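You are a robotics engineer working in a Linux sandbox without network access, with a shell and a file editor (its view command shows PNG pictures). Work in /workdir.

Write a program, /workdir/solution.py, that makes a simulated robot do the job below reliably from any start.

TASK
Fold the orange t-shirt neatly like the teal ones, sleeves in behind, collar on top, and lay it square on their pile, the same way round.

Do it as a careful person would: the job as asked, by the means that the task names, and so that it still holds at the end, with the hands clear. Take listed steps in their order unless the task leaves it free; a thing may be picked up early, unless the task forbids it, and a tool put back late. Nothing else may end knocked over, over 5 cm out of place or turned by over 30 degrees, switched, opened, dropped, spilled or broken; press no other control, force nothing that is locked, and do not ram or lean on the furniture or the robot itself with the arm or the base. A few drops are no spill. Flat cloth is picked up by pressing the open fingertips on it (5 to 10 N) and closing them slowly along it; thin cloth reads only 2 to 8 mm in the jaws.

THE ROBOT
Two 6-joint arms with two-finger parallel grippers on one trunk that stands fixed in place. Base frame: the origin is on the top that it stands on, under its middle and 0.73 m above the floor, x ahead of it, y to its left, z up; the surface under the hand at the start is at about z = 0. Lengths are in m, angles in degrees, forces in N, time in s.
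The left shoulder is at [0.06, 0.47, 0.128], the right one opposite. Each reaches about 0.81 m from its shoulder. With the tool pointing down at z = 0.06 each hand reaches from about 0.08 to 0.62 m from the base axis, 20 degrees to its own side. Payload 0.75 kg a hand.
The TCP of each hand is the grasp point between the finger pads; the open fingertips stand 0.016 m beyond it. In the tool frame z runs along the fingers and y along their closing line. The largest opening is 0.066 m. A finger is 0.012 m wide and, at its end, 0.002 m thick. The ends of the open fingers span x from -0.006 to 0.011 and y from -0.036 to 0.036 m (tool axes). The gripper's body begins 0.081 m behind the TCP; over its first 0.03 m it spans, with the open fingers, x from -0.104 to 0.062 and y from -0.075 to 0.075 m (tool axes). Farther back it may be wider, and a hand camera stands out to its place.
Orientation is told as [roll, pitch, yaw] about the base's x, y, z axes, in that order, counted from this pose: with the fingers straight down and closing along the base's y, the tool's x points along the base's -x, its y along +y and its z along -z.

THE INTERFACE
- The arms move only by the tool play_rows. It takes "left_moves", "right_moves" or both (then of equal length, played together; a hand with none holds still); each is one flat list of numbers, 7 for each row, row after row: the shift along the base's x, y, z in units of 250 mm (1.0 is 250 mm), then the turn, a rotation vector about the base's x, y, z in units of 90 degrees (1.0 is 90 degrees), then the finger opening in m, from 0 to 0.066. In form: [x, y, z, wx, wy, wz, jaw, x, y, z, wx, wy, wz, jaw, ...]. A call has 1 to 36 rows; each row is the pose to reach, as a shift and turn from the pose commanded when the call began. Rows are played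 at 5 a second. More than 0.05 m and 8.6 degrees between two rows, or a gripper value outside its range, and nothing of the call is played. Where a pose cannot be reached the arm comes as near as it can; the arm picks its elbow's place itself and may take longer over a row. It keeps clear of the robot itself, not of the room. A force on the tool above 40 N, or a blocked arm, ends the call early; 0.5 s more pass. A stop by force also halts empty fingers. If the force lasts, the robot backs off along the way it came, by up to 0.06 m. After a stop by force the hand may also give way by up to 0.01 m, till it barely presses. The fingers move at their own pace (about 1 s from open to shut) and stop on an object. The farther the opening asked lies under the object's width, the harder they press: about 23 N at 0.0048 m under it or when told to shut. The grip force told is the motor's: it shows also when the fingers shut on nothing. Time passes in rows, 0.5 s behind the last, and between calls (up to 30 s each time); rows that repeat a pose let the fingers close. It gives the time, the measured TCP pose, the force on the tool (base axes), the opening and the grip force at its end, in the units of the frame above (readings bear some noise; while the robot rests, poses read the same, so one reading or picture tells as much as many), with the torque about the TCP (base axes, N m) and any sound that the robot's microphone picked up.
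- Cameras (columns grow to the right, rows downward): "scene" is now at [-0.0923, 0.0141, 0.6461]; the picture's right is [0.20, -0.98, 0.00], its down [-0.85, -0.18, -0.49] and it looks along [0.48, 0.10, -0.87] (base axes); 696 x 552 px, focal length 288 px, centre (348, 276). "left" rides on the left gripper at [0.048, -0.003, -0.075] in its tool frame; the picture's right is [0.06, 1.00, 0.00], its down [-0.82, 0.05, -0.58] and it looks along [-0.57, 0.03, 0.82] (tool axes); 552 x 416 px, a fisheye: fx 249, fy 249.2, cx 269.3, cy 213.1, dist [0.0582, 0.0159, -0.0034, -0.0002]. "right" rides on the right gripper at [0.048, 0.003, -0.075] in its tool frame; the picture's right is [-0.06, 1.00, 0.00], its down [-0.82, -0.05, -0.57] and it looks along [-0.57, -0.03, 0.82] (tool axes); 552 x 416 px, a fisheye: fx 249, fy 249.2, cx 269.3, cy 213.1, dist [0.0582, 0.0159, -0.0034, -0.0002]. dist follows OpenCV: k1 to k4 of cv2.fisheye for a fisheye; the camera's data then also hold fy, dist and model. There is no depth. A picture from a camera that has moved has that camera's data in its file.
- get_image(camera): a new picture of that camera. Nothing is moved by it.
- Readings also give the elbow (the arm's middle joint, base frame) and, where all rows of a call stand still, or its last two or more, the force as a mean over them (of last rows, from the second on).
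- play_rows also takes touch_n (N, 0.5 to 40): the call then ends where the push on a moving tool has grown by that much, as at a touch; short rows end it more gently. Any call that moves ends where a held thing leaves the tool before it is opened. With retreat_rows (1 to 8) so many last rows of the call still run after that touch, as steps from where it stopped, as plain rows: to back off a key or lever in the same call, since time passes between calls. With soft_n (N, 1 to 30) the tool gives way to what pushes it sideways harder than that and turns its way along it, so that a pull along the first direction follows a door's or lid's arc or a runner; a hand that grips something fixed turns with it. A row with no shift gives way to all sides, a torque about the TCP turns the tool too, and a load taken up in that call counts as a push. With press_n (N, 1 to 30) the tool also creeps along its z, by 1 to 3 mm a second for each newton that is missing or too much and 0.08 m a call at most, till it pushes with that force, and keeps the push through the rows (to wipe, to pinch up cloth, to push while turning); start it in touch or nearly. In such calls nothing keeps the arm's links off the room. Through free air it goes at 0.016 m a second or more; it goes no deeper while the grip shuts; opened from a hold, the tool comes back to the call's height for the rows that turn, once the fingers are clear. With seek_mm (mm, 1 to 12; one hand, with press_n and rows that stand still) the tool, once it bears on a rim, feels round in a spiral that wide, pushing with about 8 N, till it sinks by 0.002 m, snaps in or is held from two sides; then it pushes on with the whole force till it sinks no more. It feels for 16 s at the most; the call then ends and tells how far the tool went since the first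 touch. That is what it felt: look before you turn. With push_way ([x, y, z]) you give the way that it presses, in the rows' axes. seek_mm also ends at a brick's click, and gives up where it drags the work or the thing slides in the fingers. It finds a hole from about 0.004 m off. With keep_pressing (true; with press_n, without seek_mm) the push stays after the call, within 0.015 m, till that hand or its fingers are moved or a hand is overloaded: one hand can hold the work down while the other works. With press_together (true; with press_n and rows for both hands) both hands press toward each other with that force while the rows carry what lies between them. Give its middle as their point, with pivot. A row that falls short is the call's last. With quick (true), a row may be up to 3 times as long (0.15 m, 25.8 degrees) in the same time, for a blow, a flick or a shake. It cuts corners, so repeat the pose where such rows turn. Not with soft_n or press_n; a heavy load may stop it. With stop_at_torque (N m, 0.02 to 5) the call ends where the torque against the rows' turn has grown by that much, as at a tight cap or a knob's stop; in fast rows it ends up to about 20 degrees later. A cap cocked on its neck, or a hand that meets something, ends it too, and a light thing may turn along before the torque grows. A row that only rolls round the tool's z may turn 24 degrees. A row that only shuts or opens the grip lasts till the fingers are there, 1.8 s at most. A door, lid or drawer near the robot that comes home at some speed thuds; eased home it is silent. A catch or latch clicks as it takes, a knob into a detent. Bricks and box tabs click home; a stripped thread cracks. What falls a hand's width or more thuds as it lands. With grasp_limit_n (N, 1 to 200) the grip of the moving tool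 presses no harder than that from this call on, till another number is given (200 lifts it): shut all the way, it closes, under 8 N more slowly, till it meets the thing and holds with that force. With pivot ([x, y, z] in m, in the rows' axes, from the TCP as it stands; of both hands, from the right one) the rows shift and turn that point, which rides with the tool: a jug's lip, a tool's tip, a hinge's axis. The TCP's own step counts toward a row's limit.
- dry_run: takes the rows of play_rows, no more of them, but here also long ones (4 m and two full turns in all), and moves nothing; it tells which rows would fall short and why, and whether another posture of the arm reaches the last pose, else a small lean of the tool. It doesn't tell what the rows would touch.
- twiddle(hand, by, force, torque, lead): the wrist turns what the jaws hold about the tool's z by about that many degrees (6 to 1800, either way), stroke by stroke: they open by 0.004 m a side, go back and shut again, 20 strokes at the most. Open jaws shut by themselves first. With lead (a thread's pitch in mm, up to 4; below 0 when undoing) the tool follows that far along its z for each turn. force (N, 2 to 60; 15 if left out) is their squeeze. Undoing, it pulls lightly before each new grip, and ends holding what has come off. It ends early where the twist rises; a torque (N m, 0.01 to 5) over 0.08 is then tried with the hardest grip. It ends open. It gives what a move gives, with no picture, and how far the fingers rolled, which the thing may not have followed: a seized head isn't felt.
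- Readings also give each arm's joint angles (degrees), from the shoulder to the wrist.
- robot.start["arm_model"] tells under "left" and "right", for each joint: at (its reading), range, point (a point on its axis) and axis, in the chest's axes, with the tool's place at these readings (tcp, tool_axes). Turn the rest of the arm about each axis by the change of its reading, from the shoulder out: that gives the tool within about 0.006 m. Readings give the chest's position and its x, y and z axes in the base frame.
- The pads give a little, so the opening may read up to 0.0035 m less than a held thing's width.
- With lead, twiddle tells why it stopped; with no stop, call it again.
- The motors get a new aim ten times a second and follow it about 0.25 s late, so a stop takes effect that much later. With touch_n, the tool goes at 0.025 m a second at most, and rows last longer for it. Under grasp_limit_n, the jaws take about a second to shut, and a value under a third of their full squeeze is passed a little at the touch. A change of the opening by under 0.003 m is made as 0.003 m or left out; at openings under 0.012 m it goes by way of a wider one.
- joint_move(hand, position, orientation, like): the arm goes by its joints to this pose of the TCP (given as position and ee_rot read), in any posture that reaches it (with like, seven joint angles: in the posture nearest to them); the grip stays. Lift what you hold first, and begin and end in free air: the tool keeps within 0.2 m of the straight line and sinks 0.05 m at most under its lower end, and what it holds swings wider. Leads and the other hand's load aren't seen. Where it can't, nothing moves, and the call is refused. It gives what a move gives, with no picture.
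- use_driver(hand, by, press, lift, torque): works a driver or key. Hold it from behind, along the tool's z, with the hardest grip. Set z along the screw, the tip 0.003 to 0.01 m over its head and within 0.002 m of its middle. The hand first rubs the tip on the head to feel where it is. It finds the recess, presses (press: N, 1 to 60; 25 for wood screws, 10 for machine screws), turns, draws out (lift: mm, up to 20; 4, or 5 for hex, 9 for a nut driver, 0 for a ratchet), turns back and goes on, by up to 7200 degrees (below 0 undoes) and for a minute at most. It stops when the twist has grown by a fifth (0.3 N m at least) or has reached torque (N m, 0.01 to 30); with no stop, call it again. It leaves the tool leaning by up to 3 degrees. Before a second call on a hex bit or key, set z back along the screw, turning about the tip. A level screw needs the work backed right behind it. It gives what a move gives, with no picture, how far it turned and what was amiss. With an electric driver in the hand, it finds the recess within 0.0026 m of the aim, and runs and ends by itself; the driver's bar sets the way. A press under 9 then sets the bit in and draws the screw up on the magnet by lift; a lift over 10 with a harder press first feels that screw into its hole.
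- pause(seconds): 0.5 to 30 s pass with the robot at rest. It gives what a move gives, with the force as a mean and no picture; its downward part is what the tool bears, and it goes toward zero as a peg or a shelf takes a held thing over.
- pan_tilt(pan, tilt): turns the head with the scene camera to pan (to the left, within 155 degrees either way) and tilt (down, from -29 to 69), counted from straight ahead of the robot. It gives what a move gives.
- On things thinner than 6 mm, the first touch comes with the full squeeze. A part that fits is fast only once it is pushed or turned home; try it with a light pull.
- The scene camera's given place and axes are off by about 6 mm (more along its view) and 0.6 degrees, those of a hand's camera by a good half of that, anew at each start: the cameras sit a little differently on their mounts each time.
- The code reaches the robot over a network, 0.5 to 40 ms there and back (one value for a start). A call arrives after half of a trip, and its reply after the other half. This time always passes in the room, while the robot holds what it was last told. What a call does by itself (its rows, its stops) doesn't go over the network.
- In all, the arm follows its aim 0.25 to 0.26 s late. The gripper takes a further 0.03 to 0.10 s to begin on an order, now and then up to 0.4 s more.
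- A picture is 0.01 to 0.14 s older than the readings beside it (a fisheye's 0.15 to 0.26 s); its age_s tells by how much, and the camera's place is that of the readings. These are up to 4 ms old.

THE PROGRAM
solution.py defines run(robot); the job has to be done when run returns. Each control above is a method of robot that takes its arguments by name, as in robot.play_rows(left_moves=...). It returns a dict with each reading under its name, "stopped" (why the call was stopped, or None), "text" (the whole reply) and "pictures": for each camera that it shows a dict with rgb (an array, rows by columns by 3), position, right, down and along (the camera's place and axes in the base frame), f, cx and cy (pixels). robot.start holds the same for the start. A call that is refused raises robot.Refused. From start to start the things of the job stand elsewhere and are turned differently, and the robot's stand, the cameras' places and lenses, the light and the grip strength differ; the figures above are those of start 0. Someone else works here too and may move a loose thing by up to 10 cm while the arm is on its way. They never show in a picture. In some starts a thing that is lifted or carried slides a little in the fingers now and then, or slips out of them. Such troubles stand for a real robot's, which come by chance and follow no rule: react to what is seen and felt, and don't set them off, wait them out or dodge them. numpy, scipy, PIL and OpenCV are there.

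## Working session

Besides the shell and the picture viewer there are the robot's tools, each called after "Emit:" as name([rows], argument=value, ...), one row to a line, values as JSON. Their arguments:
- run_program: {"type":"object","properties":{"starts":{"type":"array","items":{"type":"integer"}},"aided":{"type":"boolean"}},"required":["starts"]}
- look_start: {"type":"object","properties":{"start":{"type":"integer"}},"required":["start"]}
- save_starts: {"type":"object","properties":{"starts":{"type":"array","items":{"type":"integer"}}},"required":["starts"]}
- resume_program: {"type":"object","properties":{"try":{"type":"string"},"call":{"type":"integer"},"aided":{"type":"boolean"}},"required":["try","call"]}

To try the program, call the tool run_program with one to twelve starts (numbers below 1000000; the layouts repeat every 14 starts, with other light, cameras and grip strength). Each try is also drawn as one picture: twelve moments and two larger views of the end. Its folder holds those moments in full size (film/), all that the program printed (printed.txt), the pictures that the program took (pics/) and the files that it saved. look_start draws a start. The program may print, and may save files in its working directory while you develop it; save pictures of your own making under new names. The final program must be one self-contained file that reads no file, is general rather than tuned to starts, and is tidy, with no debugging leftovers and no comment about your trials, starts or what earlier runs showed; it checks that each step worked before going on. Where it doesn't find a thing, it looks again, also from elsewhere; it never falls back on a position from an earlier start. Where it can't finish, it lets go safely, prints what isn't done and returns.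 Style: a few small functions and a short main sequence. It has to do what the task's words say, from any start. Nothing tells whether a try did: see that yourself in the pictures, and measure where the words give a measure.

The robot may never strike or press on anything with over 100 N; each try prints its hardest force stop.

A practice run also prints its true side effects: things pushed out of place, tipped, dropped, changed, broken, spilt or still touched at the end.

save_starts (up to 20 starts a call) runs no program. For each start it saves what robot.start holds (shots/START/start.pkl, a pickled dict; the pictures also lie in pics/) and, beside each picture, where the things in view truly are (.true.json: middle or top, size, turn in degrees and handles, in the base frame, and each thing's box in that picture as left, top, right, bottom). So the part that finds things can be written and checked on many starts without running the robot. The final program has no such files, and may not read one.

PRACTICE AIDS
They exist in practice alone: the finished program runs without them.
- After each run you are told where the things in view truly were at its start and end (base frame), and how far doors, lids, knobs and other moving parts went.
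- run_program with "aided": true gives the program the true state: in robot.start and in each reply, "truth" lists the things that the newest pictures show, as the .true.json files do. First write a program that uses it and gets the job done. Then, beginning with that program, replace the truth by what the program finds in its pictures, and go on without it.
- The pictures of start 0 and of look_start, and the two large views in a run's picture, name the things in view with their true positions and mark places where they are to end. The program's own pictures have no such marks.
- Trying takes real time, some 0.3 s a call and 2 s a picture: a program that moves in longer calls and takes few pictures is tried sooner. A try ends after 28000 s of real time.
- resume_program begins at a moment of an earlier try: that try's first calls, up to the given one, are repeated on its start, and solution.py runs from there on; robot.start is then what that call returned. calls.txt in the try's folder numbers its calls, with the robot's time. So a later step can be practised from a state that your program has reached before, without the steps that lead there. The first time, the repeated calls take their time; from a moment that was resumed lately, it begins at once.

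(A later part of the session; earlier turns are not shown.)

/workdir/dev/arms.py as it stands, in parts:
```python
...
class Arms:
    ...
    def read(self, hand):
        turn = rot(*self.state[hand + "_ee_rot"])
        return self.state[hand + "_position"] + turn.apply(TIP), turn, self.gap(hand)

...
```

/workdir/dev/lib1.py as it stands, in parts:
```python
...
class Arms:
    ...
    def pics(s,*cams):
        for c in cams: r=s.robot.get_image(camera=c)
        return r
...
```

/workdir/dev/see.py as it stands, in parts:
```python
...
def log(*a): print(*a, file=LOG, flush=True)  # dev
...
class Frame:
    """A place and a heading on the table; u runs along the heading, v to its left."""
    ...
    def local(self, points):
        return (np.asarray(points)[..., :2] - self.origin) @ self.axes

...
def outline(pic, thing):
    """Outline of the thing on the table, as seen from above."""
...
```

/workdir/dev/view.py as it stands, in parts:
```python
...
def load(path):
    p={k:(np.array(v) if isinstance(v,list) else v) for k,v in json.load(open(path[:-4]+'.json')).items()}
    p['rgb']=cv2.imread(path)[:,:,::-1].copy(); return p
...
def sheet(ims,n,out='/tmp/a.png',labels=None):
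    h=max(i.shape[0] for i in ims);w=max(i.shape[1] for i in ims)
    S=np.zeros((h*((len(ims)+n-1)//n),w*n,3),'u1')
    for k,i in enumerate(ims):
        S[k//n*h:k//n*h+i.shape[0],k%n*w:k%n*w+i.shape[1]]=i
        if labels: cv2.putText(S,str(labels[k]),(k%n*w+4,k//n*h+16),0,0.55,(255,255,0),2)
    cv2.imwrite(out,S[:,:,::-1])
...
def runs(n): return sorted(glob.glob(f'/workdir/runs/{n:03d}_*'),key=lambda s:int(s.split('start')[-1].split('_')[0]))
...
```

```bash
cd /workdir && cat dev/arms.py; cat dev/build.py
```

```text
# ---------------------------------------------------------------- arms

def reachable(hand, tip, turn):
    """The given turn of the hand, leaned outward as little as the arm's length needs."""
    axis = np.cross([0, 0, -1.0], tip - SHOULDER[hand])
    for lean in np.radians(np.arange(0, 70, 0.5)):
        leaned = Rot.from_rotvec(axis / np.linalg.norm(axis) * lean) * turn
        wrist = tip + leaned.apply([0, 0, 0.216]) - SHOULDER[hand]
        span = np.linalg.norm(wrist)
        rise = np.arcsin(wrist[2] / span) - np.arccos(min(span / 0.606, 1))
        forearm = np.r_[wrist[:2] / np.hypot(*wrist[:2]) * np.cos(rise), np.sin(rise)]
        if span < 0.594 and forearm @ leaned.apply([0, 0, -1]) > np.cos(np.radians(120)):
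            return leaned
    raise Trouble(f"the {hand} hand cannot reach {np.round(tip, 2)}")


def lifted(pose, dz, jaw=None):
    return {h: (p + [0, 0, dz], r, j if jaw is None else jaw) for h, (p, r, j) in pose.items()}


class Arms:
    """Moves the hands through poses: by hand, the fingertips' place in the scene camera's map, turn and opening."""

    def __init__(self, robot):
        self.robot, self.state, self.view = robot, robot.start, None
        self.error = {h: np.zeros(3) for h in HANDS}
        self.aim = {h: self.read(h) for h in HANDS}

    def read(self, hand):
        turn = rot(*self.state[hand + "_ee_rot"])
        return self.state[hand + "_position"] + turn.apply(TIP), turn, self.gap(hand)

    def gap(self, hand):
        return self.state[hand + "_finger_gap"]

    def picture(self, camera):
        self.seen = self.robot.get_image(camera=camera); self.shots = getattr(self, 'shots', 0) + (camera == 'scene'); return self.seen["pictures"][camera]  # dev
        return self.robot.get_image(camera=camera)["pictures"][camera]

    def show(s, tag, hs=HANDS):  # dev
        for h in hs: r = s.state; log(f"{tag} t={r['t']} {h[0]} tip={mm(s.read(h)[0])} aim={mm(s.aim[h][0])} rot={r[h+'_ee_rot']} F={r[h+'_ft_force']} gap={r[h+'_finger_gap']} gf={r[h+'_grasp_force']}")  # dev
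    def note(s, tag, sight=None):  # dev
        if sight: log('see', tag, sight.thing[0], s.state['t'], mm(sight.frame.origin), round(sight.frame.yaw, 1), mm(sight[4:]), 'fill', round(area(sight.points) / sight.length / sight.width, 3), 'collar', mm(collar_ahead(sight)))  # dev
        for t in s.seen.get('truth', []):  # dev
            if 'orange' in t['name']: log('   truth orange', mm(t['centre']), 'corners', mm(t['corners']), 'own', mm(t['own_corners']), 'neck', mm(t['neck']), 'top', t['top_z'])  # dev
            elif 'teal' in t['name']: log('   truth teal', mm(t['centre']), t['yaw'])  # dev
        log('   pic', tag, s.shots)  # dev
    def find(self, thing, near=0):
        """Looks for the thing, if need be with the head turned elsewhere; `near` is its expected heading."""
        for view in VIEWS:
            if view != self.view:
                self.robot.pan_tilt(pan=view[0], tilt=view[1])
                self.view = view
            pic = self.picture("scene")
            points = outline(pic, thing)
            if area(points) > 0.022:
                return Sight(thing, pic, points, *box(points, near))
        raise Trouble(f"no {thing.colour} shirt is to be seen")

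    def align(self, sight, hands):
        """Checks that the thing still lies as seen, and measures the hovering hands' error against it."""
        now, contour = outline(self.picture("scene"), sight.thing), sight.points.astype("f4")
        astray = sum(cv2.pointPolygonTest(contour, tuple(p), True) < -0.012 for p in now.tolist())
        fits = {hand: match_view(self.picture(hand), self.read(hand)[0], sight) for hand in hands}
        log('  astray', astray, len(now), [h for h in hands if not fits[h]] and 'ALIGN FAILED')  # dev
        if astray > (0.15 if all(fits.values()) else 0.05) * len(now):
            raise Trouble("the shirt has been moved")
        views = {}
        for hand in filter(fits.get, hands):
            self.error[hand][:2], views[hand] = fits[hand]
        return views

    def rows(self, hand, path):
        tip, turn, _ = self.aim[hand]
        tcp = tip - turn.apply(TIP)
        return [float(x) for p, r, jaw in path for x in
                (*(p - r.apply(TIP) - tcp) / 0.25, *(r * turn.inv()).as_rotvec() / (np.pi / 2), np.clip(jaw, 0, 0.066))]

    def play(self, paths):
        """Plays the paths row by row. After a stop, both hands are commanded from where they stand."""
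        for first in range(0, max(map(len, paths.values())), 36):
            part = {h: path[first:first + 36] for h, path in paths.items()}
            self.state = self.robot.play_rows(**{h + "_moves": self.rows(h, p) for h, p in part.items()})
            self.aim.update({h: p[-1] for h, p in part.items()})
            cut = self.state["stopped"] or ("out of reach" if "out of reach" in self.state["text"] else None)
            ex = [l for l in self.state["text"].split('\n') if not l.startswith(('left_','right_','chest','head','t:','stops so')) and 'joints allow' not in l]  # dev
            if ex or cut: log('   !!', self.state['t'], cut, ex)  # dev
            if cut:
                for hand in HANDS if self.state["stopped"] else part:
                    self.aim[hand] = (*self.read(hand)[:2], self.aim[hand][2])
                raise Trouble(cut)

    @staticmethod
    def between(first, last, step, spin):
        """Paths from one pose to another in even rows."""
        turns = {h: (last[h][1] * first[h][1].inv()).as_rotvec() for h in last}
        count = max(max(np.linalg.norm(last[h][0] - first[h][0]) / step,
                        np.degrees(np.linalg.norm(turns[h])) / spin) for h in last)

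        def blend(hand, t):
            (p0, turn, jaw0), (p1, _, jaw1) = first[hand], last[hand]
            return (1 - t) * p0 + t * p1, Rot.from_rotvec(t * turns[hand]) * turn, (1 - t) * jaw0 + t * jaw1

        return {h: [blend(h, t) for t in np.linspace(0, 1, int(count) + 2)[1:]] for h in last}

    def go(self, *poses, step=0.047, spin=8.3):
        paths, last = {h: [] for h in poses[0]}, self.aim
        for pose in poses:
            goal = {h: (p - self.error[h], reachable(h, p - self.error[h], r), jaw) for h, (p, r, jaw) in pose.items()}
            for h, path in self.between(last, goal, step, spin).items():
                paths[h] += path
            last = goal
        self.play(paths)

    def press(self, pose, force=12):
        """Sets the open fingertips down and corrects the depth till they bear with about that force."""
        self.go(*[lifted(pose, dz) for dz in (0.06, 0.022, 0.006, 0)], step=0.017)
        for _ in range(4):
            self.show('press', pose)  # dev
            excess = {h: self.state[h + "_ft_force"][2] - force for h in pose}
            if all(-3 < e < 6 for e in excess.values()):
                break
            pose = {h: (p + [0, 0, np.clip(excess[h] / 900, -0.008, 0.006)], r, j) for h, (p, r, j) in pose.items()}
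            self.go(pose)
        return pose

    def shut(self, hands):
        """Closes the fingers slowly along the cloth and eases the pressure as they meet."""
        openings = np.arange(self.aim[hands[0]][2] - 0.007, 0.0135, -0.007)
        plan = [(-0.0012 * (1 - i % 2), jaw) for i, jaw in enumerate(openings)] + [(0.0015 * i, 0) for i in range(1, 6)]
        self.play({h: [(self.aim[h][0] + [0, 0, dz], self.aim[h][1], jaw) for dz, jaw in plan] for h in hands})

    def pinch(self, pose, thickness):
        """Shuts the pressed fingers on the cloth; where they hold less than that thickness, again a bit farther in."""
        for attempt in range(3):
            if attempt:
                for hand, (_, turn, _) in pose.items():
                    self.error[hand][:2] -= turn.apply([0, 0, -0.012])[:2]
                self.go(*[lifted(pose, 0.03)] * 3, step=0.02)
                self.press(pose)
            self.shut(list(pose))
            self.show('shut', pose)  # dev
            pose = {h: pose[h] for h in pose if not thickness <= self.gap(h) < 0.02}
            if not pose:
                return
        if min(map(self.gap, pose)) < thickness / 2:
            raise Trouble("the fingers did not get hold of the cloth")

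    def carry(self, *poses, step):
        """Carries pinched cloth through the poses; if it slips from a hand, lays it back where it was taken."""
        taken = {h: (p + self.error[h] + [0, 0, 0.015], r, 0) for h, (p, r, _) in self.aim.items()}
        try:
            self.go(*poses, step=step)
        except Trouble:
            self.go(taken, step=step)
            raise

    def park(self, *via):
        """Takes the hands up and aside, out of the scene camera's view of the table."""
        hands = via[0] if via else HANDS
        self.go(*via, {h: (np.array([0.38, 0.25 * SIDE[h], 0.21]), rot(0, 0, 0), 0.05) for h in hands})

    def let_go(self):
        """Lowers what the hands hold, opens them and withdraws them upward."""
        def at(hand, z, jaw, unwind=0.0):
            tip, turn, _ = self.read(hand)
            yaw = SIDE[hand] * (wrap(SIDE[hand] * turn.as_euler("xyz", degrees=True)[2] + 55) - 55)
            return np.r_[tip[:2] + self.error[hand][:2], z(tip[2])], rot(0, 0, -unwind * yaw) * turn, jaw

        holding = [h for h in HANDS if self.gap(h) < 0.02]
        try:
            if holding:
                down = {h: at(h, lambda z: min(z, 0.07), 0) for h in holding}
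                self.go(down, *[lifted(down, 0, 0.035)] * 2, step=0.03)
            self.park(*[{h: at(h, lambda z: max(z, 0.15), 0.04, unwind) for h in HANDS} for unwind in (0, 0.4)])
        except (Trouble, self.robot.Refused) as trouble:
            print("The hands could not withdraw:", trouble)
import sys,re
s=''.join(open(f'/workdir/dev/{n}.py').read() for n in ('see','arms','steps'))
if 'final' in sys.argv:
    s=''.join(l for l in s.splitlines(True) if not l.rstrip().endswith('# dev'))
    assert not re.search(r'\blog\(|\.show\(|\.note\(|\bmm\(|truth',s)
open('/workdir/solution.py','w').write(s)
```

```bash
cd /workdir && ls -d tries/* 2>/dev/null | tail -30; ls; cat dev/close.py; cat dev/st3.py; cat dev/st2.py; cat dev/fin.py; cat dev/end037.txt
```

```text
dev
log.txt
pics
runs
shots
solution.py
start0
import sys,re; sys.path.insert(0,'/workdir/dev')
from view import *
from see import Frame
from ev import truths
def rect(p,F,z,half=0.16,res=0.001):
    g=np.arange(half,-half,-res); U,V=np.meshgrid(g,g,indexing='ij')
    P=np.stack([U,V],-1)@F.axes.T+F.origin
    u,v=project(p,np.dstack([P,np.full_like(U,z)]))
    return cv2.remap(p['rgb'],u.astype('f4'),v.astype('f4'),cv2.INTER_CUBIC)
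if __name__=='__main__':
  ims=[];lab=[]
  for r in runs(int(sys.argv[1])):
    L=open(r+'/log.txt').read(); T=truths(L,'laid')
    if not T: continue
    (c,cor,own,neck,topz),teal=T; F=teal[0]
    n=int(re.search(r'pic laid (\d+)',L)[1]); s=pics(r,'scene')[n]
    h=[p for p in pics(r,'left') if p>s][0]
    im=rect(load(h),F,0.057); ims.append(im); lab.append(r.split('start')[1])
    m=lambda x:np.round(F.local(x)*1e3).astype(int).tolist()
    print(lab[-1],'c',m(c),'corners',m(cor),'hem',m(own[:2]),'neck',m(neck),round(neck[2]*1e3),'top',topz,'slab2',m(teal[-1].origin))
  sheet(ims,4,labels=lab)
import sys,re; sys.path.insert(0,'/workdir/dev')
from st2 import *
ims=[];lab=[]
for r in runs(int(sys.argv[1])):
    s=r.split('start')[-1]; S=stages(r)
    p=load(S['strip']); pts=see.outline(p,see.STRIP); f,L,W=see.box(pts,0); uv=f.local(pts)
    st=[-L/2+0.015,-0.15,-0.075,0,0.075,0.13,0.17]
    e=np.array([see.sides(uv,u-0.008,u+0.008) for u in st])
    p2=load(S['half']); pts2=see.outline(p2,see.PACKET); f2,L2,W2=see.box(pts2,0); uv2=f2.local(pts2)
    e2=np.array([see.sides(uv2,u-0.005,u+0.005) for u in (-0.085,-0.05,-0.01,0.03,0.065)])
    print(s,'strip w',np.round((e[:,1]-e[:,0])*1e3).astype(int),'mid',np.round(e.mean(1)*1e3).astype(int),'| half w',np.round((e2[:,1]-e2[:,0])*1e3).astype(int))
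    ims.append(rect(p,f,0.006,0.25,0.001)[:,130:370]);lab.append(s)
sheet(ims,6,labels=lab)
import sys,re; sys.path.insert(0,'/workdir/dev')
from view import *
import see
from close import rect
def stages(r):
    P=sorted(glob.glob(r+'/pics/*.png'))[3:]; cam=[p.split('_')[-1][:-4] for p in P]
    pairs=[i for i in range(len(P)-1) if cam[i]=='left' and cam[i+1]=='right' and cam[i-1]=='scene']
    sc=lambda i,k:[P[j] for j in range(i,len(P)) if cam[j]=='scene'][k]
    a,b=pairs[2],pairs[3]
    return dict(strip=P[a-2],half=sc(a,0),staged=P[b-2],held1=sc(b,0),held2=sc(b,1),laid=sc(b,2),end=[p for p,c in zip(P,cam) if c=='scene'][-1],
      turnhand=[P[j] for j in range(a+2,b) if cam[j]=='right'][0])
if __name__=='__main__':
  n=int(sys.argv[1]); want=sys.argv[2:]; ims=[];lab=[]
  for r in runs(n):
    s=r.split('start')[-1]
    if want and s not in want: continue
    S=stages(r)
    for tag,th,z,near,half in (('strip',see.STRIP,0.006,180,0.25),('half',see.PACKET,0.018,180,0.15),('staged',see.PACKET,0.018,30,0.15),('held2',see.LAID,0.055,30,0.15),('laid',see.LAID,0.055,30,0.15)):
        p=load(S[tag]); f,L,W=see.box(see.outline(p,th),near)
        ims.append(rect(p,f,z,half,half/150)); lab.append(f'{s}:{tag} {L*1e3:.0f}x{W*1e3:.0f}')
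  sheet(ims,5,labels=lab)
import sys,re; sys.path.insert(0,'/workdir/dev')
from view import *
import see
from see import Frame
from close import rect
n=int(sys.argv[1]); T={}
for l in open(f'/workdir/dev/end{n:03d}.txt'):
    a=l.split(); T[a[0]]=list(map(float,a[1:]))
ims=[];lab=[]
for r in runs(n):
    s=r.split('start')[-1]
    if s not in T: continue
    x,y,yaw=T[s][:3]; F=Frame([x,y],yaw-90)
    p=load(pics(r,'scene')[-1]); res=0.001; half=0.18
    im=rect(p,F,0.055,half,res).copy()
    px=lambda u,v:(int((half-v)/res),int((half-u)/res))
    cv2.rectangle(im,px(.1145,.0945),px(-.1145,-.0945),(255,255,255),1)
    cv2.rectangle(im,px(.1395,.1195),px(-.1395,-.1195),(255,0,0),1)
    pts=see.outline(p,see.LAID); uv=F.local(pts); f,L,W=see.box(pts,F.yaw)
    print(s,'u',np.round([uv[:,0].min()*1e3,uv[:,0].max()*1e3]),'v',np.round([uv[:,1].min()*1e3,uv[:,1].max()*1e3]),'box',np.round(F.offset(f)*[1e3,1e3,1]),round(L*1e3),round(W*1e3))
    ims.append(im);lab.append(s)
sheet(ims,4,'/tmp/b.png',labels=lab)
145 0.351 0.391 97
146 0.319 0.429 100
147 0.31 0.412 86
148 0.361 0.424 81
149 0.32 0.388 81
150 0.333 0.411 95
151 0.383 0.421 64
152 0.328 0.377 68
153 0.374 0.432 65
154 0.32 0.429 69
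155 0.33 0.41 100
156 0.303 0.376 80
```

```bash
cd /workdir && ls runs | tail -15; python3 dev/st3.py 39; for d in runs/039*; do echo $d; grep -E "collar tip|beyond" $d/log.txt | tr '\n' ' '; echo; done
```

```text
038_start154
038_start155
038_start156
039_start145
039_start146
039_start147
039_start148
039_start149
039_start150
039_start151
039_start152
039_start153
039_start154
039_start155
039_start156
145 strip w [164 160 156 155 154 154 152] mid [ 1 -1  0 -1  2  1  4] | half w [157 162 177 170 161]
146 strip w [176 171 164 162 162 174 184] mid [ -3  -2   0   0   0  -5 -11] | half w [164 168 178 190 198]
147 strip w [163 161 162 166 165 166 167] mid [ 5  2 -1 -3  0  2  4] | half w [166 174 191 184 182]
148 strip w [164 160 159 158 157 164 161] mid [ 2  2  0  0 -1 -2  2] | half w [158 162 174 168 170]
149 strip w [168 164 167 166 168 174 178] mid [ 0  0  0  0  1  1 -1] | half w [176 178 186 188 190]
150 strip w [169 166 169 171 175 180 185] mid [0 1 1 0 1 3 6] | half w [168 180 192 202 202]
151 strip w [175 173 171 167 169 170 172] mid [-1 -1  1  2  0 -1 -1] | half w [170 178 186 182 178]
152 strip w [165 161 158 157 156 159 162] mid [ 0  2  0 -1 -2  0  4] | half w [153 165 171 173 181]
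153 strip w [164 162 164 170 175 178 179] mid [-1  0  0  0 -1  0 -1] | half w [170 177 182 185 185]
154 strip w [188 186 182 178 178 180 180] mid [ 0 -1 -1  0  0  1  3] | half w [180 190 198 202 188]
155 strip w [160 156 156 156 154 156 160] mid [ 0  1 -1  0 -1  3  1] | half w [160 172 174 170 172]
156 strip w [156 158 161 164 167 176 192] mid [ 3  2 -1  0  0  0 -5] | half w [160 172 186 202 212]
runs/039_start145
  beyond 165   collar tip 9   beyond -16   beyond 149   collar tip -8   beyond -20 
runs/039_start146
  beyond 166   collar tip 7   beyond -12   beyond 155   collar tip -20   beyond 1 
runs/039_start147
  beyond 165   collar tip 10   beyond -8   beyond 151   collar tip -16   beyond -15 
runs/039_start148
  beyond 164   collar tip 5   beyond -5   beyond 157   collar tip -11   beyond -14 
runs/039_start149
  beyond 166   collar tip 5   beyond -15   beyond 155   collar tip 0   beyond -10 
runs/039_start150
  beyond 166   collar tip 13   beyond -8   beyond 152   collar tip -12   beyond -13 
runs/039_start151
  beyond 164   collar tip 8   beyond -17   beyond 151   collar tip -5   beyond -15 
runs/039_start152
  beyond 162   collar tip 7   beyond -5   beyond 157   collar tip 7   beyond -19 
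runs/039_start153
  beyond 164   collar tip 0   beyond -11   beyond 159   collar tip 0   beyond -12 
runs/039_start154
  beyond 162   collar tip 12   beyond -11   beyond 146   collar tip -8   beyond -7 
runs/039_start155
  beyond 166   collar tip -23   beyond -13   beyond 157   collar tip -14   beyond -23 
runs/039_start156
  beyond 165   collar tip 6   beyond -12   beyond 153   collar tip -19   beyond -1 
```

View /tmp/a.png

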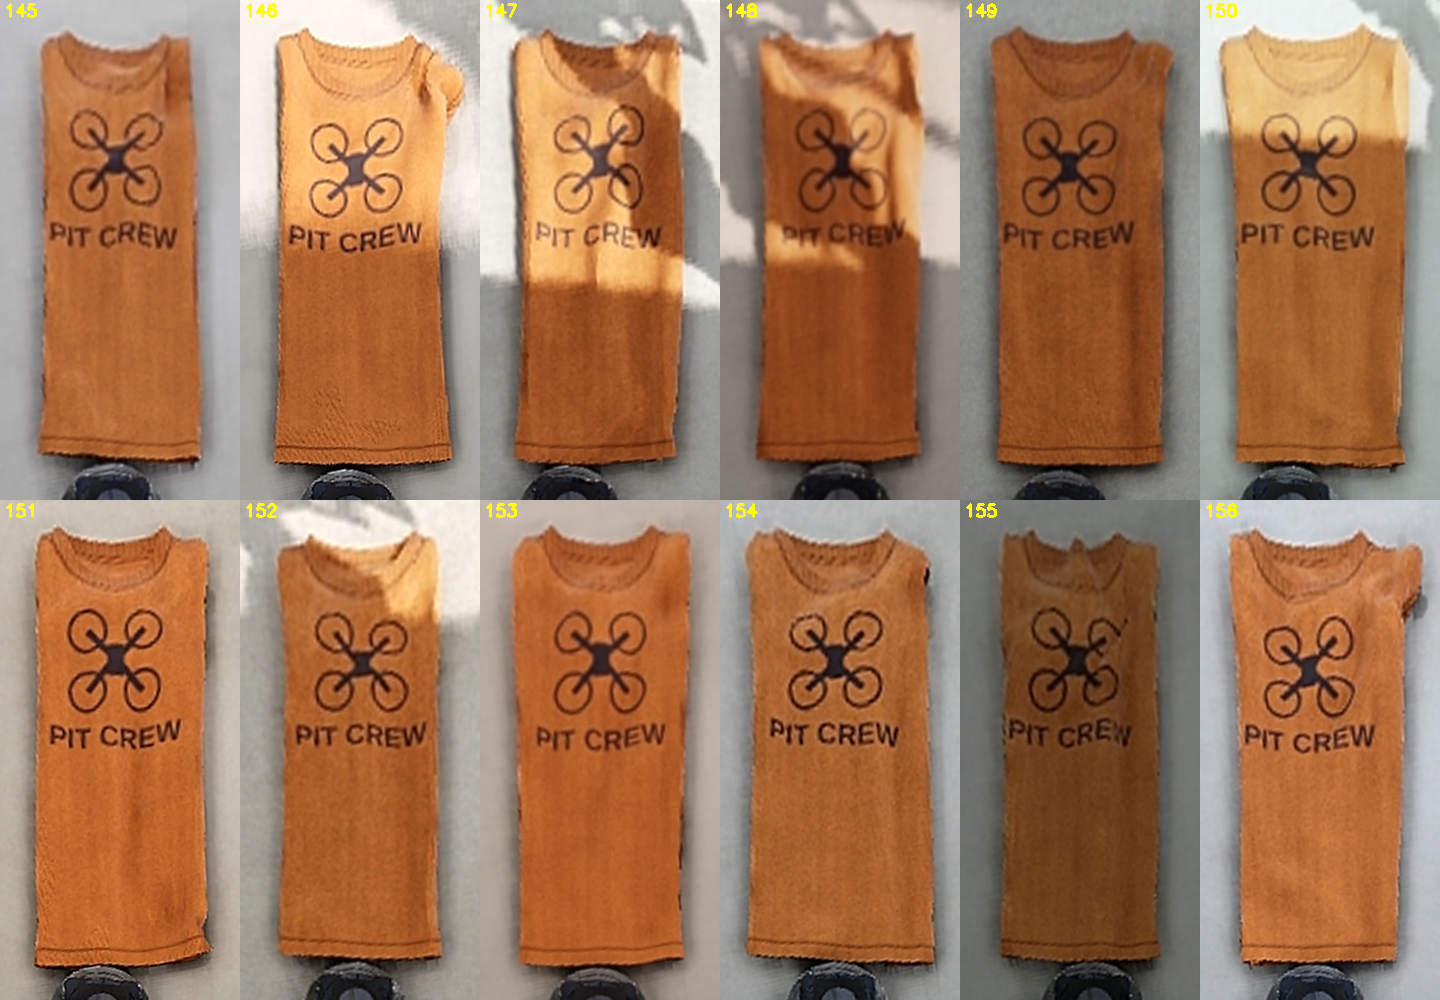

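```bash
cd /workdir && cat dev/ev.py | head -40; cat dev/view.py | head -60; sed -n 1,60p runs/039_start156/log.txt | cut -c1-220
```

```text
import sys,re; sys.path.insert(0,'/workdir/dev')
from view import *
from see import *
def truths(L,tag):
    m=re.search(r'see '+tag+r' .*\n((?:   truth.*\n)+)',L)
    if not m: return None
    o=re.search(r'truth orange (\[.*?\]) corners (\[\[.*?\]\]) own (\[\[.*?\]\]) neck (\[.*?\]) top ([\d.]+)',m[1])
    t=[(np.array(eval(a))/1e3,float(b)) for a,b in re.findall(r'truth teal (\[.*?\]) ([-\d.]+)',m[1])]
    t.sort(key=lambda x:-x[0][2])
    return [np.array(eval(x))/1e3 for x in o.groups()[:4]]+[float(o[5])],[Frame(c[:2],y-90) for c,y in t]
if __name__=='__main__':
  for r in runs(int(sys.argv[1])):
    L=open(r+'/log.txt').read(); k=r.split('start')[1]
    for tag in sys.argv[2:]:
        T=truths(L,tag)
        if not T: continue
        (c,cor,own,neck,topz),teal=T; F=teal[0]
        m=lambda x:np.round(F.local(x)*1e3).astype(int).tolist()
        s=re.search(r'see '+tag+r' \w+ [\d.]+ (\[.*?\]) (\S+) (\[.*?\])',L)
        print(k,tag,'c',m(c),'corners',m(cor),'neck',m(neck),'top',topz,'| seen',m(np.array(eval(s[1]))/1e3),round(float(s[2])-F.yaw,1),s[3],'| slab2',m(teal[-1].origin),teal[-1].yaw-F.yaw)
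import cv2,numpy as np,json,glob,sys,os
def load(path):
    p={k:(np.array(v) if isinstance(v,list) else v) for k,v in json.load(open(path[:-4]+'.json')).items()}
    p['rgb']=cv2.imread(path)[:,:,::-1].copy(); return p
def project(p,P):
    d=P-p['position']
    x,y,z=d@p['right'],d@p['down'],d@p['along']
    if p.get('model')=='fisheye':
        r=np.hypot(x,y)+1e-9;th=np.arctan2(r,z);k=p['dist']
        td=th*(1+k[0]*th**2+k[1]*th**4+k[2]*th**6+k[3]*th**8)
        return p['cx']+p['f']*td*x/r,p['cy']+p['fy']*td*y/r
    return p['cx']+p['f']*x/z,p['cy']+p['f']*y/z
def top(p,x0,x1,y0,y1,z,res=0.001):
    xs=x1-res*np.arange(round((x1-x0)/res));ys=y1-res*np.arange(round((y1-y0)/res))
    X,Y=np.meshgrid(xs,ys,indexing='ij')
    u,v=project(p,np.stack([X,Y,np.full_like(X,z)],-1))
    return cv2.remap(p['rgb'],u.astype('f4'),v.astype('f4'),cv2.INTER_CUBIC)
def sheet(ims,n,out='/tmp/a.png',labels=None):
    h=max(i.shape[0] for i in ims);w=max(i.shape[1] for i in ims)
    S=np.zeros((h*((len(ims)+n-1)//n),w*n,3),'u1')
    for k,i in enumerate(ims):
        S[k//n*h:k//n*h+i.shape[0],k%n*w:k%n*w+i.shape[1]]=i
        if labels: cv2.putText(S,str(labels[k]),(k%n*w+4,k//n*h+16),0,0.55,(255,255,0),2)
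    cv2.imwrite(out,S[:,:,::-1])
def pics(run,cam): return sorted(glob.glob(f'{run}/pics/*_{cam}.png'))
def runs(n): return sorted(glob.glob(f'/workdir/runs/{n:03d}_*'),key=lambda s:int(s.split('start')[-1].split('_')[0]))
def small(i,f): return cv2.resize(i,None,fx=f,fy=f,interpolation=cv2.INTER_AREA)
0 0 0 0 0 0.172 0.009
see home teal 1.3 [283, 368] -6.6 [212, 183] fill 0.942 collar -6
   truth orange [291, 0, 2] corners [[397, 256, 3], [54, 159, 2], [65, -174, 2], [415, -248, 3]] own [[54, 159, 2], [65, -174, 2], [415, -248, 3], [397, 256, 3]] neck [494, 7, 2] top 0.008
   truth teal [283, 381, 31] 84.0
   truth teal [285, 383, 10] 81.0
   pic home 2
see side orange 1.3 [276, -8] 1.3 [445, 333] fill 1.062 collar 12
   truth orange [291, 0, 2] corners [[397, 256, 3], [54, 159, 2], [65, -174, 2], [415, -248, 3]] own [[54, 159, 2], [65, -174, 2], [415, -248, 3], [397, 256, 3]] neck [494, 7, 2] top 0.008
   truth teal [283, 381, 31] 84.0
   truth teal [285, 383, 10] 81.0
   pic side 3
  beyond 165
  align hand [-0.3 -3.7  2.2] [-2.4 -0.2 -0.3] [0.6 0.8] 167
  align hand [-1.5 -0.5  2.3] [-1.6  0.6 -4.5] [0.7 1. ] 192
  astray 35 721 []
  collar tip 6
press t=7.8 l tip=[433, 86, 6] aim=[432, 86, -7] rot=[-1.1, -36.1, 5.4] F=[-1.2, -1.1, 9.6] gap=0.0473 gf=0.2
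press t=7.8 r tip=[105, 57, 1] aim=[103, 58, -7] rot=[0.4, 14.0, 5.0] F=[1.2, 1.6, 3.3] gap=0.0469 gf=0.0
press t=8.5 l tip=[433, 86, 6] aim=[432, 86, -10] rot=[-1.2, -36.4, 5.3] F=[0.1, -1.9, 12.2] gap=0.0473 gf=0.1
press t=8.5 r tip=[104, 58, -3] aim=[103, 58, -15] rot=[0.8, 14.0, 5.1] F=[1.9, 3.4, 10.4] gap=0.0473 gf=0.2
shut t=10.9 l tip=[433, 86, 6] aim=[432, 86, -2] rot=[-1.1, -36.2, 5.0] F=[2.2, -2.4, 8.0] gap=0.0065 gf=3.8
shut t=10.9 r tip=[104, 58, -3] aim=[103, 58, -8] rot=[0.8, 14.2, 5.2] F=[0.0, -0.6, 4.7] gap=0.0031 gf=33.1
down t=15.5 l tip=[427, 122, 9] aim=[432, 123, 15] rot=[0.6, -34.9, 4.7] F=[3.7, -7.5, 1.0] gap=0.0034 gf=33.4
down t=15.5 r tip=[99, 88, 15] aim=[96, 94, 15] rot=[-0.1, 14.3, 4.9] F=[-1.7, -14.8, -0.6] gap=0.0031 gf=33.0
see sidedone orange 20.5 [274, -3] 1.8 [442, 240] fill 1.03 collar -14
   truth orange [292, 13, 5] corners [[479, 136, 18], [59, 108, 6], [63, -121, 5], [414, -194, 2]] own [[70, 27, 2], [63, -121, 5], [414, -194, 2], [411, -11, 1]] neck [486, 59, 2] top 0.021
   truth teal [283, 381, 31] 84.0
   truth teal [285, 383, 10] 81.0
   pic sidedone 5
  beyond -12
see side orange 20.5 [274, -3] 1.8 [442, 240] fill 1.029 collar -14
   truth orange [292, 13, 5] corners [[479, 136, 18], [59, 108, 6], [63, -121, 5], [414, -194, 2]] own [[70, 27, 2], [63, -121, 5], [414, -194, 2], [411, -11, 1]] neck [486, 59, 2] top 0.021
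   truth teal [283, 381, 31] 84.0
   truth teal [285, 383, 10] 81.0
   pic side 6
  beyond 153
  align hand [-2.9 -1.6  4.1] [ 1.6 -1.   0.2] [0.7 1.1] 174
  align hand [ 4.1  0.  -2.1] [ 1.  -0.2 -5.3] [0.6 0.9] 167
  astray 0 551 []
  collar tip -19
press t=25.6 r tip=[429, -35, 8] aim=[428, -35, -7] rot=[1.1, -36.4, -2.1] F=[-0.2, 1.7, 9.1] gap=0.0479 gf=0.4
press t=25.6 l tip=[106, -39, 1] aim=[107, -40, -7] rot=[-0.6, 14.0, -2.2] F=[-0.2, -3.2, 4.7] gap=0.0483 gf=0.1
press t=26.4 r tip=[430, -35, 8] aim=[428, -35, -10] rot=[1.1, -36.7, -1.9] F=[0.5, 1.2, 11.7] gap=0.0483 gf=0.1
press t=26.4 l tip=[106, -42, 1] aim=[107, -40, -15] rot=[-1.4, 14.1, -2.4] F=[1.3, -2.7, 14.5] gap=0.0483 gf=0.1
shut t=28.7 r tip=[430, -35, 7] aim=[428, -35, -3] rot=[0.6, -36.5, -1.5] F=[-1.3, -2.8, 8.3] gap=0.0037 gf=10.9
shut t=28.7 l tip=[106, -41, 0] aim=[107, -40, -8] rot=[-1.3, 14.5, -2.2] F=[-0.3, -0.4, 7.8] gap=0.0037 gf=14.2
down t=33.2 l tip=[102, -58, 14] aim=[102, -65, 15] rot=[0.1, 14.3, -1.9] F=[-1.8, 11.8, -0.4] gap=0.0034 gf=13.3
down t=33.2 r tip=[428, -57, 11] aim=[431, -60, 15] rot=[-0.4, -35.3, -1.2] F=[3.5, 9.8, 3.3] gap=0.0037 gf=10.6
see sidedone orange 38.0 [271, -1] 2.6 [433, 166] fill 0.986 collar 9
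   truth orange [290, 5, 7] corners [[473, 109, 16], [56, 73, 13], [68, -79, 2], [467, -81, 17]] own [[65, -4, 2], [72, -9, 6], [418, 20, 4], [415, -54, 1]] neck [480, 31, 2] top 0.028
   truth teal [283, 381, 31] 84.0
   truth teal [285, 383, 10] 81.0
   pic sidedone 8
  beyond -1
see strip orange 38.0 [269, 0] 2.5 [429, 164] fill 0.986 collar 9
   truth orange [290, 5, 7] corners [[473, 109, 16], [56, 73, 13], [68, -79, 2], [467, -81, 17]] own [[65, -4, 2], [72, -9, 6], [418, 20, 4], [415, -54, 1]] neck [480, 31, 2] top 0.028
   truth teal [283, 381, 31] 84.0
   truth teal [285, 383, 10] 81.0
   pic strip 9
  align hand [ 1.4 -0.6  5.9] [2.9 2.1 0.3] [0.7 1.1] 255
```

```bash
cd /workdir && cat > dev/nk.py <<'E'
import sys,re; sys.path.insert(0,'/workdir/dev')
from view import *
from see import Frame
rows=[]
for n in sys.argv[1:]:
  for r in runs(int(n)):
    try: L=open(r+'/log.txt').read()
    except: continue
    S=re.findall(r'see (side|sidedone|strip) orange \S+ (\[.*?\]) (\S+) (\[.*?\]).*\n   truth orange (\[.*?\]) corners (\[\[.*?\]\]) own (\[\[.*?\]\]) neck (\[.*?\])',L)
    if [s[0] for s in S[:5]]!=['side','sidedone','side','sidedone','strip']: continue
    ct=[int(x) for x in re.findall(r'collar tip (-?\d+)',L)]
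    al=re.findall(r'align hand \[(.*?)\] \[(.*?)\]',L)
    al=[np.array(a.split(),float) for a,b in al]
    if len(ct)<2: continue
    def rel(s):
        F=Frame(np.array(eval(s[7]))[:2],float(s[2])); c=F.local(np.array(eval(s[5]),float))
        top=c[c[:,0]>-120]; return top[:,1].max(),top[:,1].min()
    l1=rel(S[1])[0]; l2,r2=rel(S[4])
    shut=re.findall(r'shut t=\S+ (\w) .*gap=(\S+)',L)
    print(n,r.split('start')[1],'ct',ct,'err far1',al[0][:2],'far2',al[3][:2],'left after1 %.0f  strip left %.0f right %.0f'%(l1,l2,r2),[g for h,g in shut[:4]])
    rows.append([ct[0],ct[1],l1,l2,r2])
R=np.array(rows); print(R.mean(0).round(1),R.std(0).round(1)); print(np.corrcoef(R.T).round(2))
E
python3 dev/nk.py 36 38 39
```

```text
36 135 ct [2, -7] err far1 [-2.4 -3.8] far2 [0.5 0.2] left after1 52  strip left 74 right -95 ['0.0037', '0.003', '0.0074', '0.0037']
36 137 ct [2, -8] err far1 [13.7  4.6] far2 [21.7 -0.1] left after1 54  strip left 70 right -78 ['0.0036', '0.0032', '0.0034', '0.0043']
38 145 ct [9, -4] err far1 [7.1 3.6] far2 [5.4 3.7] left after1 80  strip left 75 right -76 ['0.0036', '0.0031', '0.005', '0.0034']
38 146 ct [6, -19] err far1 [ 0.6 -0. ] far2 [ 1.5 -3.1] left after1 84  strip left 88 right -72 ['0.0032', '0.0032', '0.005', '0.0032']
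38 147 ct [9, -13] err far1 [10.3 11. ] far2 [1.4 3.8] left after1 79  strip left 79 right -90 ['0.007', '0.0036', '0.0037', '0.0033']
38 148 ct [4, -6] err far1 [-1.3 -7.4] far2 [-0.5  3.2] left after1 76  strip left 81 right -83 ['0.0038', '0.0036', '0.0034', '0.0042']
38 149 ct [6, -1] err far1 [17.8  5.1] far2 [3.  2.7] left after1 74  strip left 78 right -89 ['0.0037', '0.0034', '0.0037', '0.0037']
38 150 ct [11, -10] err far1 [11.8 13.4] far2 [11.7  7.6] left after1 74  strip left 76 right -77 ['0.0032', '0.0022', '0.0029', '0.0078']
38 151 ct [10, -5] err far1 [16.3 13.5] far2 [1.3 6. ] left after1 79  strip left 87 right -77 ['0.0034', '0.0031', '0.0036', '0.0034']
38 152 ct [6, -16] err far1 [-12.1  -5. ] far2 [ 6.8 -3.8] left after1 70  strip left 85 right -75 ['0.0035', '0.003', '0.0039', '0.0037']
38 153 ct [2, 1] err far1 [-9.7 -6.8] far2 [4.  5.6] left after1 88  strip left 85 right -94 ['0.0037', '0.003', '0.0052', '0.0033']
38 154 ct [12, -10] err far1 [10.   9.9] far2 [8.1 0.8] left after1 78  strip left 82 right -80 ['0.0037', '0.0034', '0.0077', '0.0037']
38 155 ct [-22, -16] err far1 [6.4 0.3] far2 [ 6.4 -2.2] left after1 79  strip left 86 right -61 ['0.0041', '0.0032', '0.0032', '0.0031']
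38 156 ct [5, -18] err far1 [-0.6 -3.3] far2 [ 4.4 -2.2] left after1 88  strip left 88 right -97 ['0.0037', '0.0031', '0.0048', '0.0031']
39 145 ct [9, -8] err far1 [6.8 4.9] far2 [4.5 1.3] left after1 77  strip left 75 right -72 ['0.0036', '0.0036', '0.0036', '0.0036']
39 146 ct [7, -20] err far1 [ 0.7 -0.5] far2 [ 2.9 -2.5] left after1 76  strip left 79 right -104 ['0.0032', '0.0036', '0.0043', '0.0032']
39 147 ct [10, -16] err far1 [11.4 11.1] far2 [0.1 3.1] left after1 80  strip left 87 right -74 ['0.0043', '0.0036', '0.0058', '0.0037']
39 148 ct [5, -11] err far1 [-0.  -9.3] far2 [1.4 3.1] left after1 76  strip left 77 right -76 ['0.0038', '0.0034', '0.0044', '0.0034']
39 149 ct [5, 0] err far1 [16.7  5.7] far2 [3.2 2.4] left after1 77  strip left 80 right -94 ['0.0036', '0.0032', '0.0043', '0.0032']
39 150 ct [13, -12] err far1 [11.1 12.9] far2 [11.4 11.7] left after1 87  strip left 88 right -90 ['0.003', '0.0048', '0.0082', '0.0034']
39 151 ct [8, -5] err far1 [16.4 14.4] far2 [2.4 3.8] left after1 55  strip left 69 right -95 ['0.0031', '0.0031', '0.0032', '0.0034']
39 152 ct [7, 7] err far1 [-11.5  -5.4] far2 [ 10.1 -10.1] left after1 90  strip left 88 right -68 ['0.0037', '0.003', '0.0028', '0.0032']
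39 153 ct [0, 0] err far1 [-5.5 -6.3] far2 [2.2 6.4] left after1 76  strip left 90 right -84 ['0.0033', '0.0037', '0.0041', '0.0037']
39 154 ct [12, -8] err far1 [8.4 9.7] far2 [7.  0.6] left after1 82  strip left 82 right -91 ['0.004', '0.0037', '0.0028', '0.0037']
39 155 ct [-23, -14] err far1 [7.5 1.2] far2 [ 7.  -2.3] left after1 77  strip left 68 right -81 ['0.0039', '0.0036', '0.0034', '0.0032']
39 156 ct [6, -19] err far1 [-0.3 -3.7] far2 [4.1 0. ] left after1 77  strip left 78 right -111 ['0.0065', '0.0031', '0.0037', '0.0037']
[  4.7  -9.2  76.5  80.6 -84. ] [ 8.5  7.   9.4  6.2 11.4]
[[ 1.    0.13  0.07  0.18 -0.24]
 [ 0.13  1.   -0.02 -0.01  0.11]
 [ 0.07 -0.02  1.    0.68  0.13]
 [ 0.18 -0.01  0.68  1.    0.17]
 [-0.24  0.11  0.13  0.17  1.  ]]
```

```bash
cd /workdir && cat > dev/t40.py <<'E'
import sys,re; sys.path.insert(0,'/workdir/dev')
from st2 import *
ims=[];lab=[]
for r in runs(39):
    s=r.split('start')[-1]
    if s not in ('146','156','149','153'): continue
    P=pics(r,'scene')
    L=open(r+'/log.txt').read()
    n1=int(re.findall(r'pic sidedone (\d+)',L)[0]); n2=int(re.findall(r'pic strip (\d+)',L)[0]); n3=int(re.findall(r'pic halfdone (\d+)',L)[0])
    for n,t in ((n1,'one'),(n2,'two')):
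        p=load(P[n]); ims.append(top(p,0.33,0.53,-0.16,0.18,0.006,0.0007)); lab.append(s+t)
    p=load(P[n3]); pts=see.outline(p,see.PACKET); c=pts.mean(0); ims.append(top(p,c[0]-0.05,c[0]+0.15,-0.16,0.18,0.012,0.0007)); lab.append(s+'half')
sheet(ims,3,labels=lab)
E
python3 dev/t40.py
```

```text
(no output)
```

View /tmp/a.png

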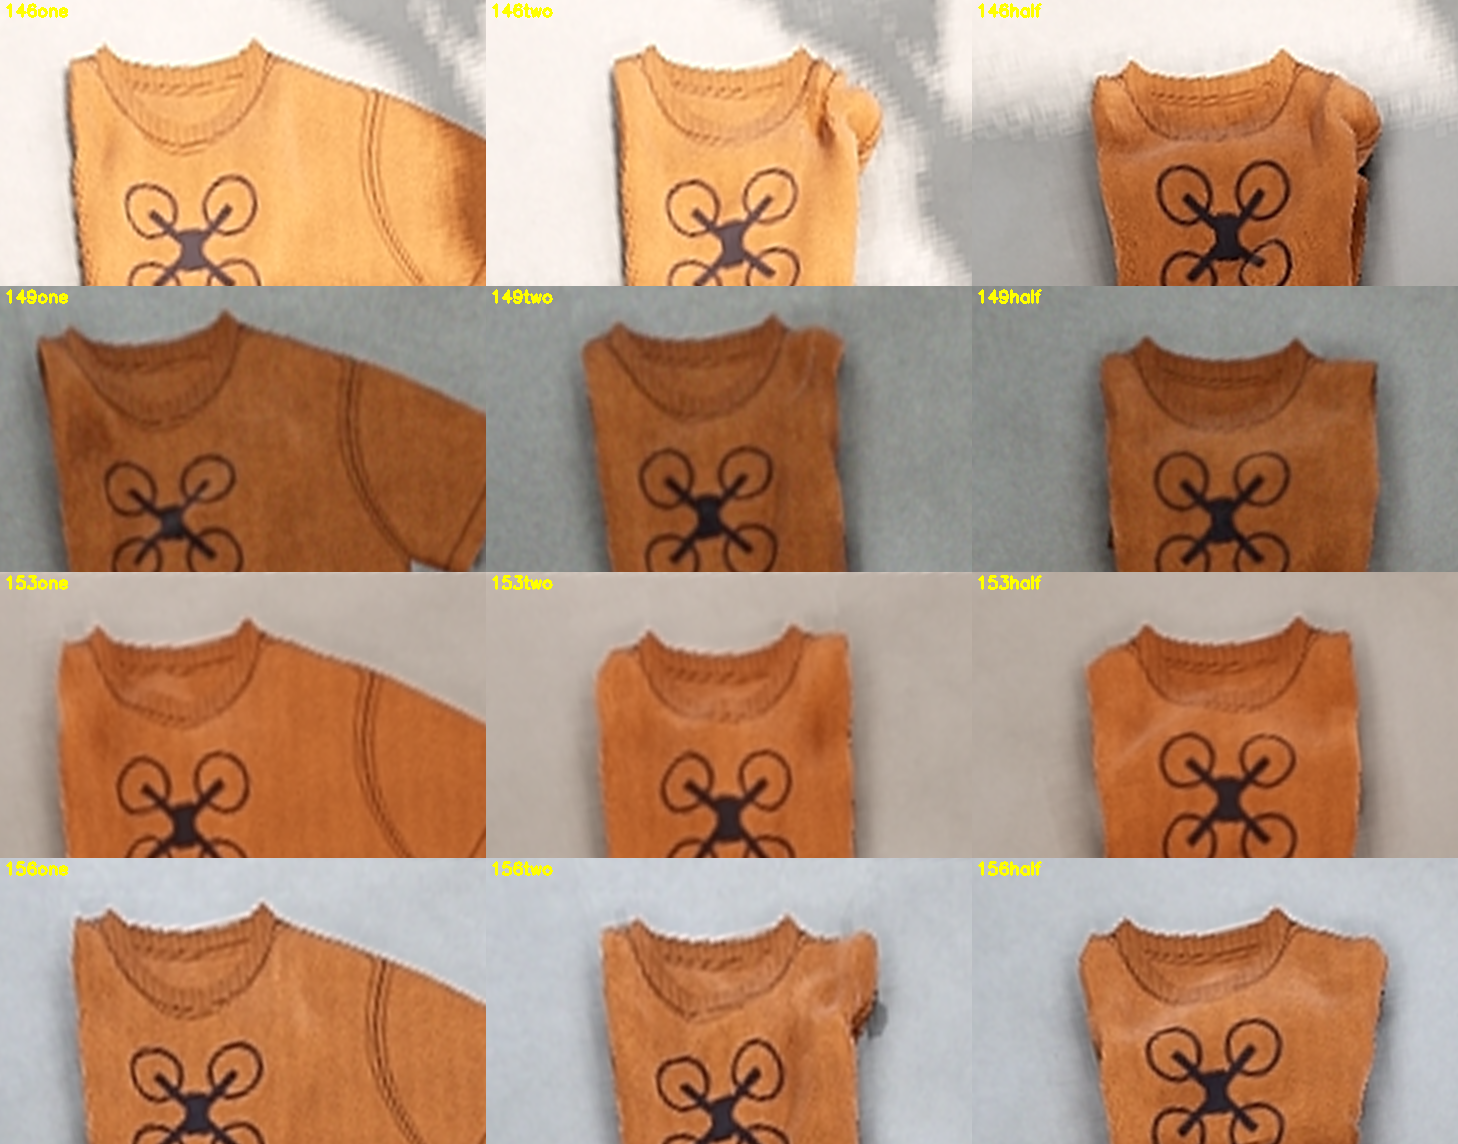

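```bash
cd /workdir && for f in dev/steps_0*.py; do echo "== $f"; grep -nE "shirt.length - 0\.|length / 2 - 0\.0|swing = \[\(-0" $f | cut -c1-170; done; cat dev/sub.py
```

```text
== dev/steps_012.py
19:    right, left = sides(frame.local(points), 0.03 - length / 2, 0.2 - length / 2 if first else length / 2 - 0.08)
== dev/steps_014.py
22:    right, left = sides(frame.local(points), 0.03 - length / 2, 0.2 - length / 2 if first else length / 2 - 0.08)
== dev/steps_015.py
22:    right, left = sides(frame.local(points), 0.03 - length / 2, 0.2 - length / 2 if first else length / 2 - 0.08)
== dev/steps_016.py
22:    right, left = sides(frame.local(points), 0.03 - length / 2, 0.2 - length / 2 if first else length / 2 - 0.08)
== dev/steps_018.py
24:    top = 0.2 - shirt.length / 2 if side > 0 else shirt.length / 2 - 0.08
30:    return shirt.frame.moved(-shirt.length / 2, v - side * taper, side * np.degrees(taper / (shirt.length - 0.065)))
44:        return {far: (line.point(shirt.length - 0.065 + taut, side * out, z), heading * rot(-side * roll, 0, 0) * rot(0, -35, 0), jaw),
188:    high, low, u = 0.115, PILE_TOP + 0.025, job.length / 2 - 0.01
== dev/steps_020.py
24:    top = 0.2 - shirt.length / 2 if side > 0 else shirt.length / 2 - 0.08
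30:    return shirt.frame.moved(-shirt.length / 2, v - side * taper, side * np.degrees(taper / (shirt.length - 0.065)))
44:        return {far: (line.point(shirt.length - 0.065 + taut, side * out, z), heading * rot(-side * roll, 0, 0) * rot(0, -35, 0), jaw),
187:    high, low, u = 0.115, PILE_TOP + 0.025, job.length / 2 - 0.01
== dev/steps_023.py
25:    top = 0.2 - shirt.length / 2 if side > 0 else shirt.length / 2 - 0.08
31:    return shirt.frame.moved(-shirt.length / 2, v - side * taper, side * np.degrees(taper / (shirt.length - 0.065)))
45:        return {far: (line.point(shirt.length - 0.065 + taut, side * out, z), heading * rot(-side * roll, 0, 0) * rot(0, -35, 0), jaw),
193:    high, low, grip = 0.115, PILE_TOP + 0.025, pile.moved(job.length / 2 - 0.035, -0.005)
== dev/steps_033.py
28:    top = 0.2 - shirt.length / 2 if side > 0 else shirt.length / 2 - 0.08
34:    return shirt.frame.moved(-shirt.length / 2, v - side * taper, side * np.degrees(taper / (shirt.length - 0.065)))
49:        return {far: (line.point(shirt.length - 0.065 + taut, side * out, z), leaning, jaw),
62:    swing = [(-0.02, 0.035, 0), (-0.085, 0.135, 7), (-0.135, 0.178, 10), (-0.09, 0.125, 10),
199:    high, low, grip = 0.115, PILE_TOP + 0.025, pile.moved(job.length / 2 - 0.035, -0.005)
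== dev/steps_035.py
28:    top = 0.2 - shirt.length / 2 if side > 0 else shirt.length / 2 - 0.08
34:    return shirt.frame.moved(-shirt.length / 2, v - side * taper, side * np.degrees(taper / (shirt.length - 0.065)))
49:        return {far: (line.point(shirt.length - 0.065 + taut, side * out, z), leaning, jaw),
62:    swing = [(-0.02, 0.035, 0), (-0.085, 0.135, 7), (-0.135, 0.178, 10), (-0.09, 0.125, 10),
199:    high, low, grip = 0.115, PILE_TOP + 0.025, pile.moved(job.length / 2 - 0.035, -0.005)
== dev/steps_037.py
28:    top = 0.2 - shirt.length / 2 if side > 0 else shirt.length / 2 - 0.08
34:    return shirt.frame.moved(-shirt.length / 2, v - side * taper, side * np.degrees(taper / (shirt.length - 0.065)))
49:        return {far: (line.point(shirt.length - 0.065 + taut, side * out, z), leaning, jaw),
62:    swing = [(-0.02, 0.035, 0), (-0.085, 0.135, 7), (-0.135, 0.178, 10), (-0.09, 0.125, 10),
210:    high, low, grip = 0.115, PILE_TOP + 0.025, pile.moved(job.length / 2 - 0.035, -0.005)
== dev/steps_038.py
29:    top = 0.2 - shirt.length / 2 if side > 0 else shirt.length / 2 - 0.08
45:    line = edge.moved(0, -side * TAPER, side * np.degrees(TAPER / (shirt.length - 0.065)))
51:        return {far: (line.point(shirt.length - 0.065 + taut, side * out, z), leaning, jaw),
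64:    swing = [(-0.02, 0.035, 0), (-0.085, 0.135, 7), (-0.135, 0.178, 10), (-0.09, 0.125, 10),
212:    high, low, grip = 0.115, PILE_TOP + 0.025, pile.moved(job.length / 2 - 0.035, -0.005)
def sub(path, old, new):
    s=open(path).read()
    assert s.count(old)==1,(path,old,s.count(old))
    open(path,'w').write(s.replace(old,new))
```

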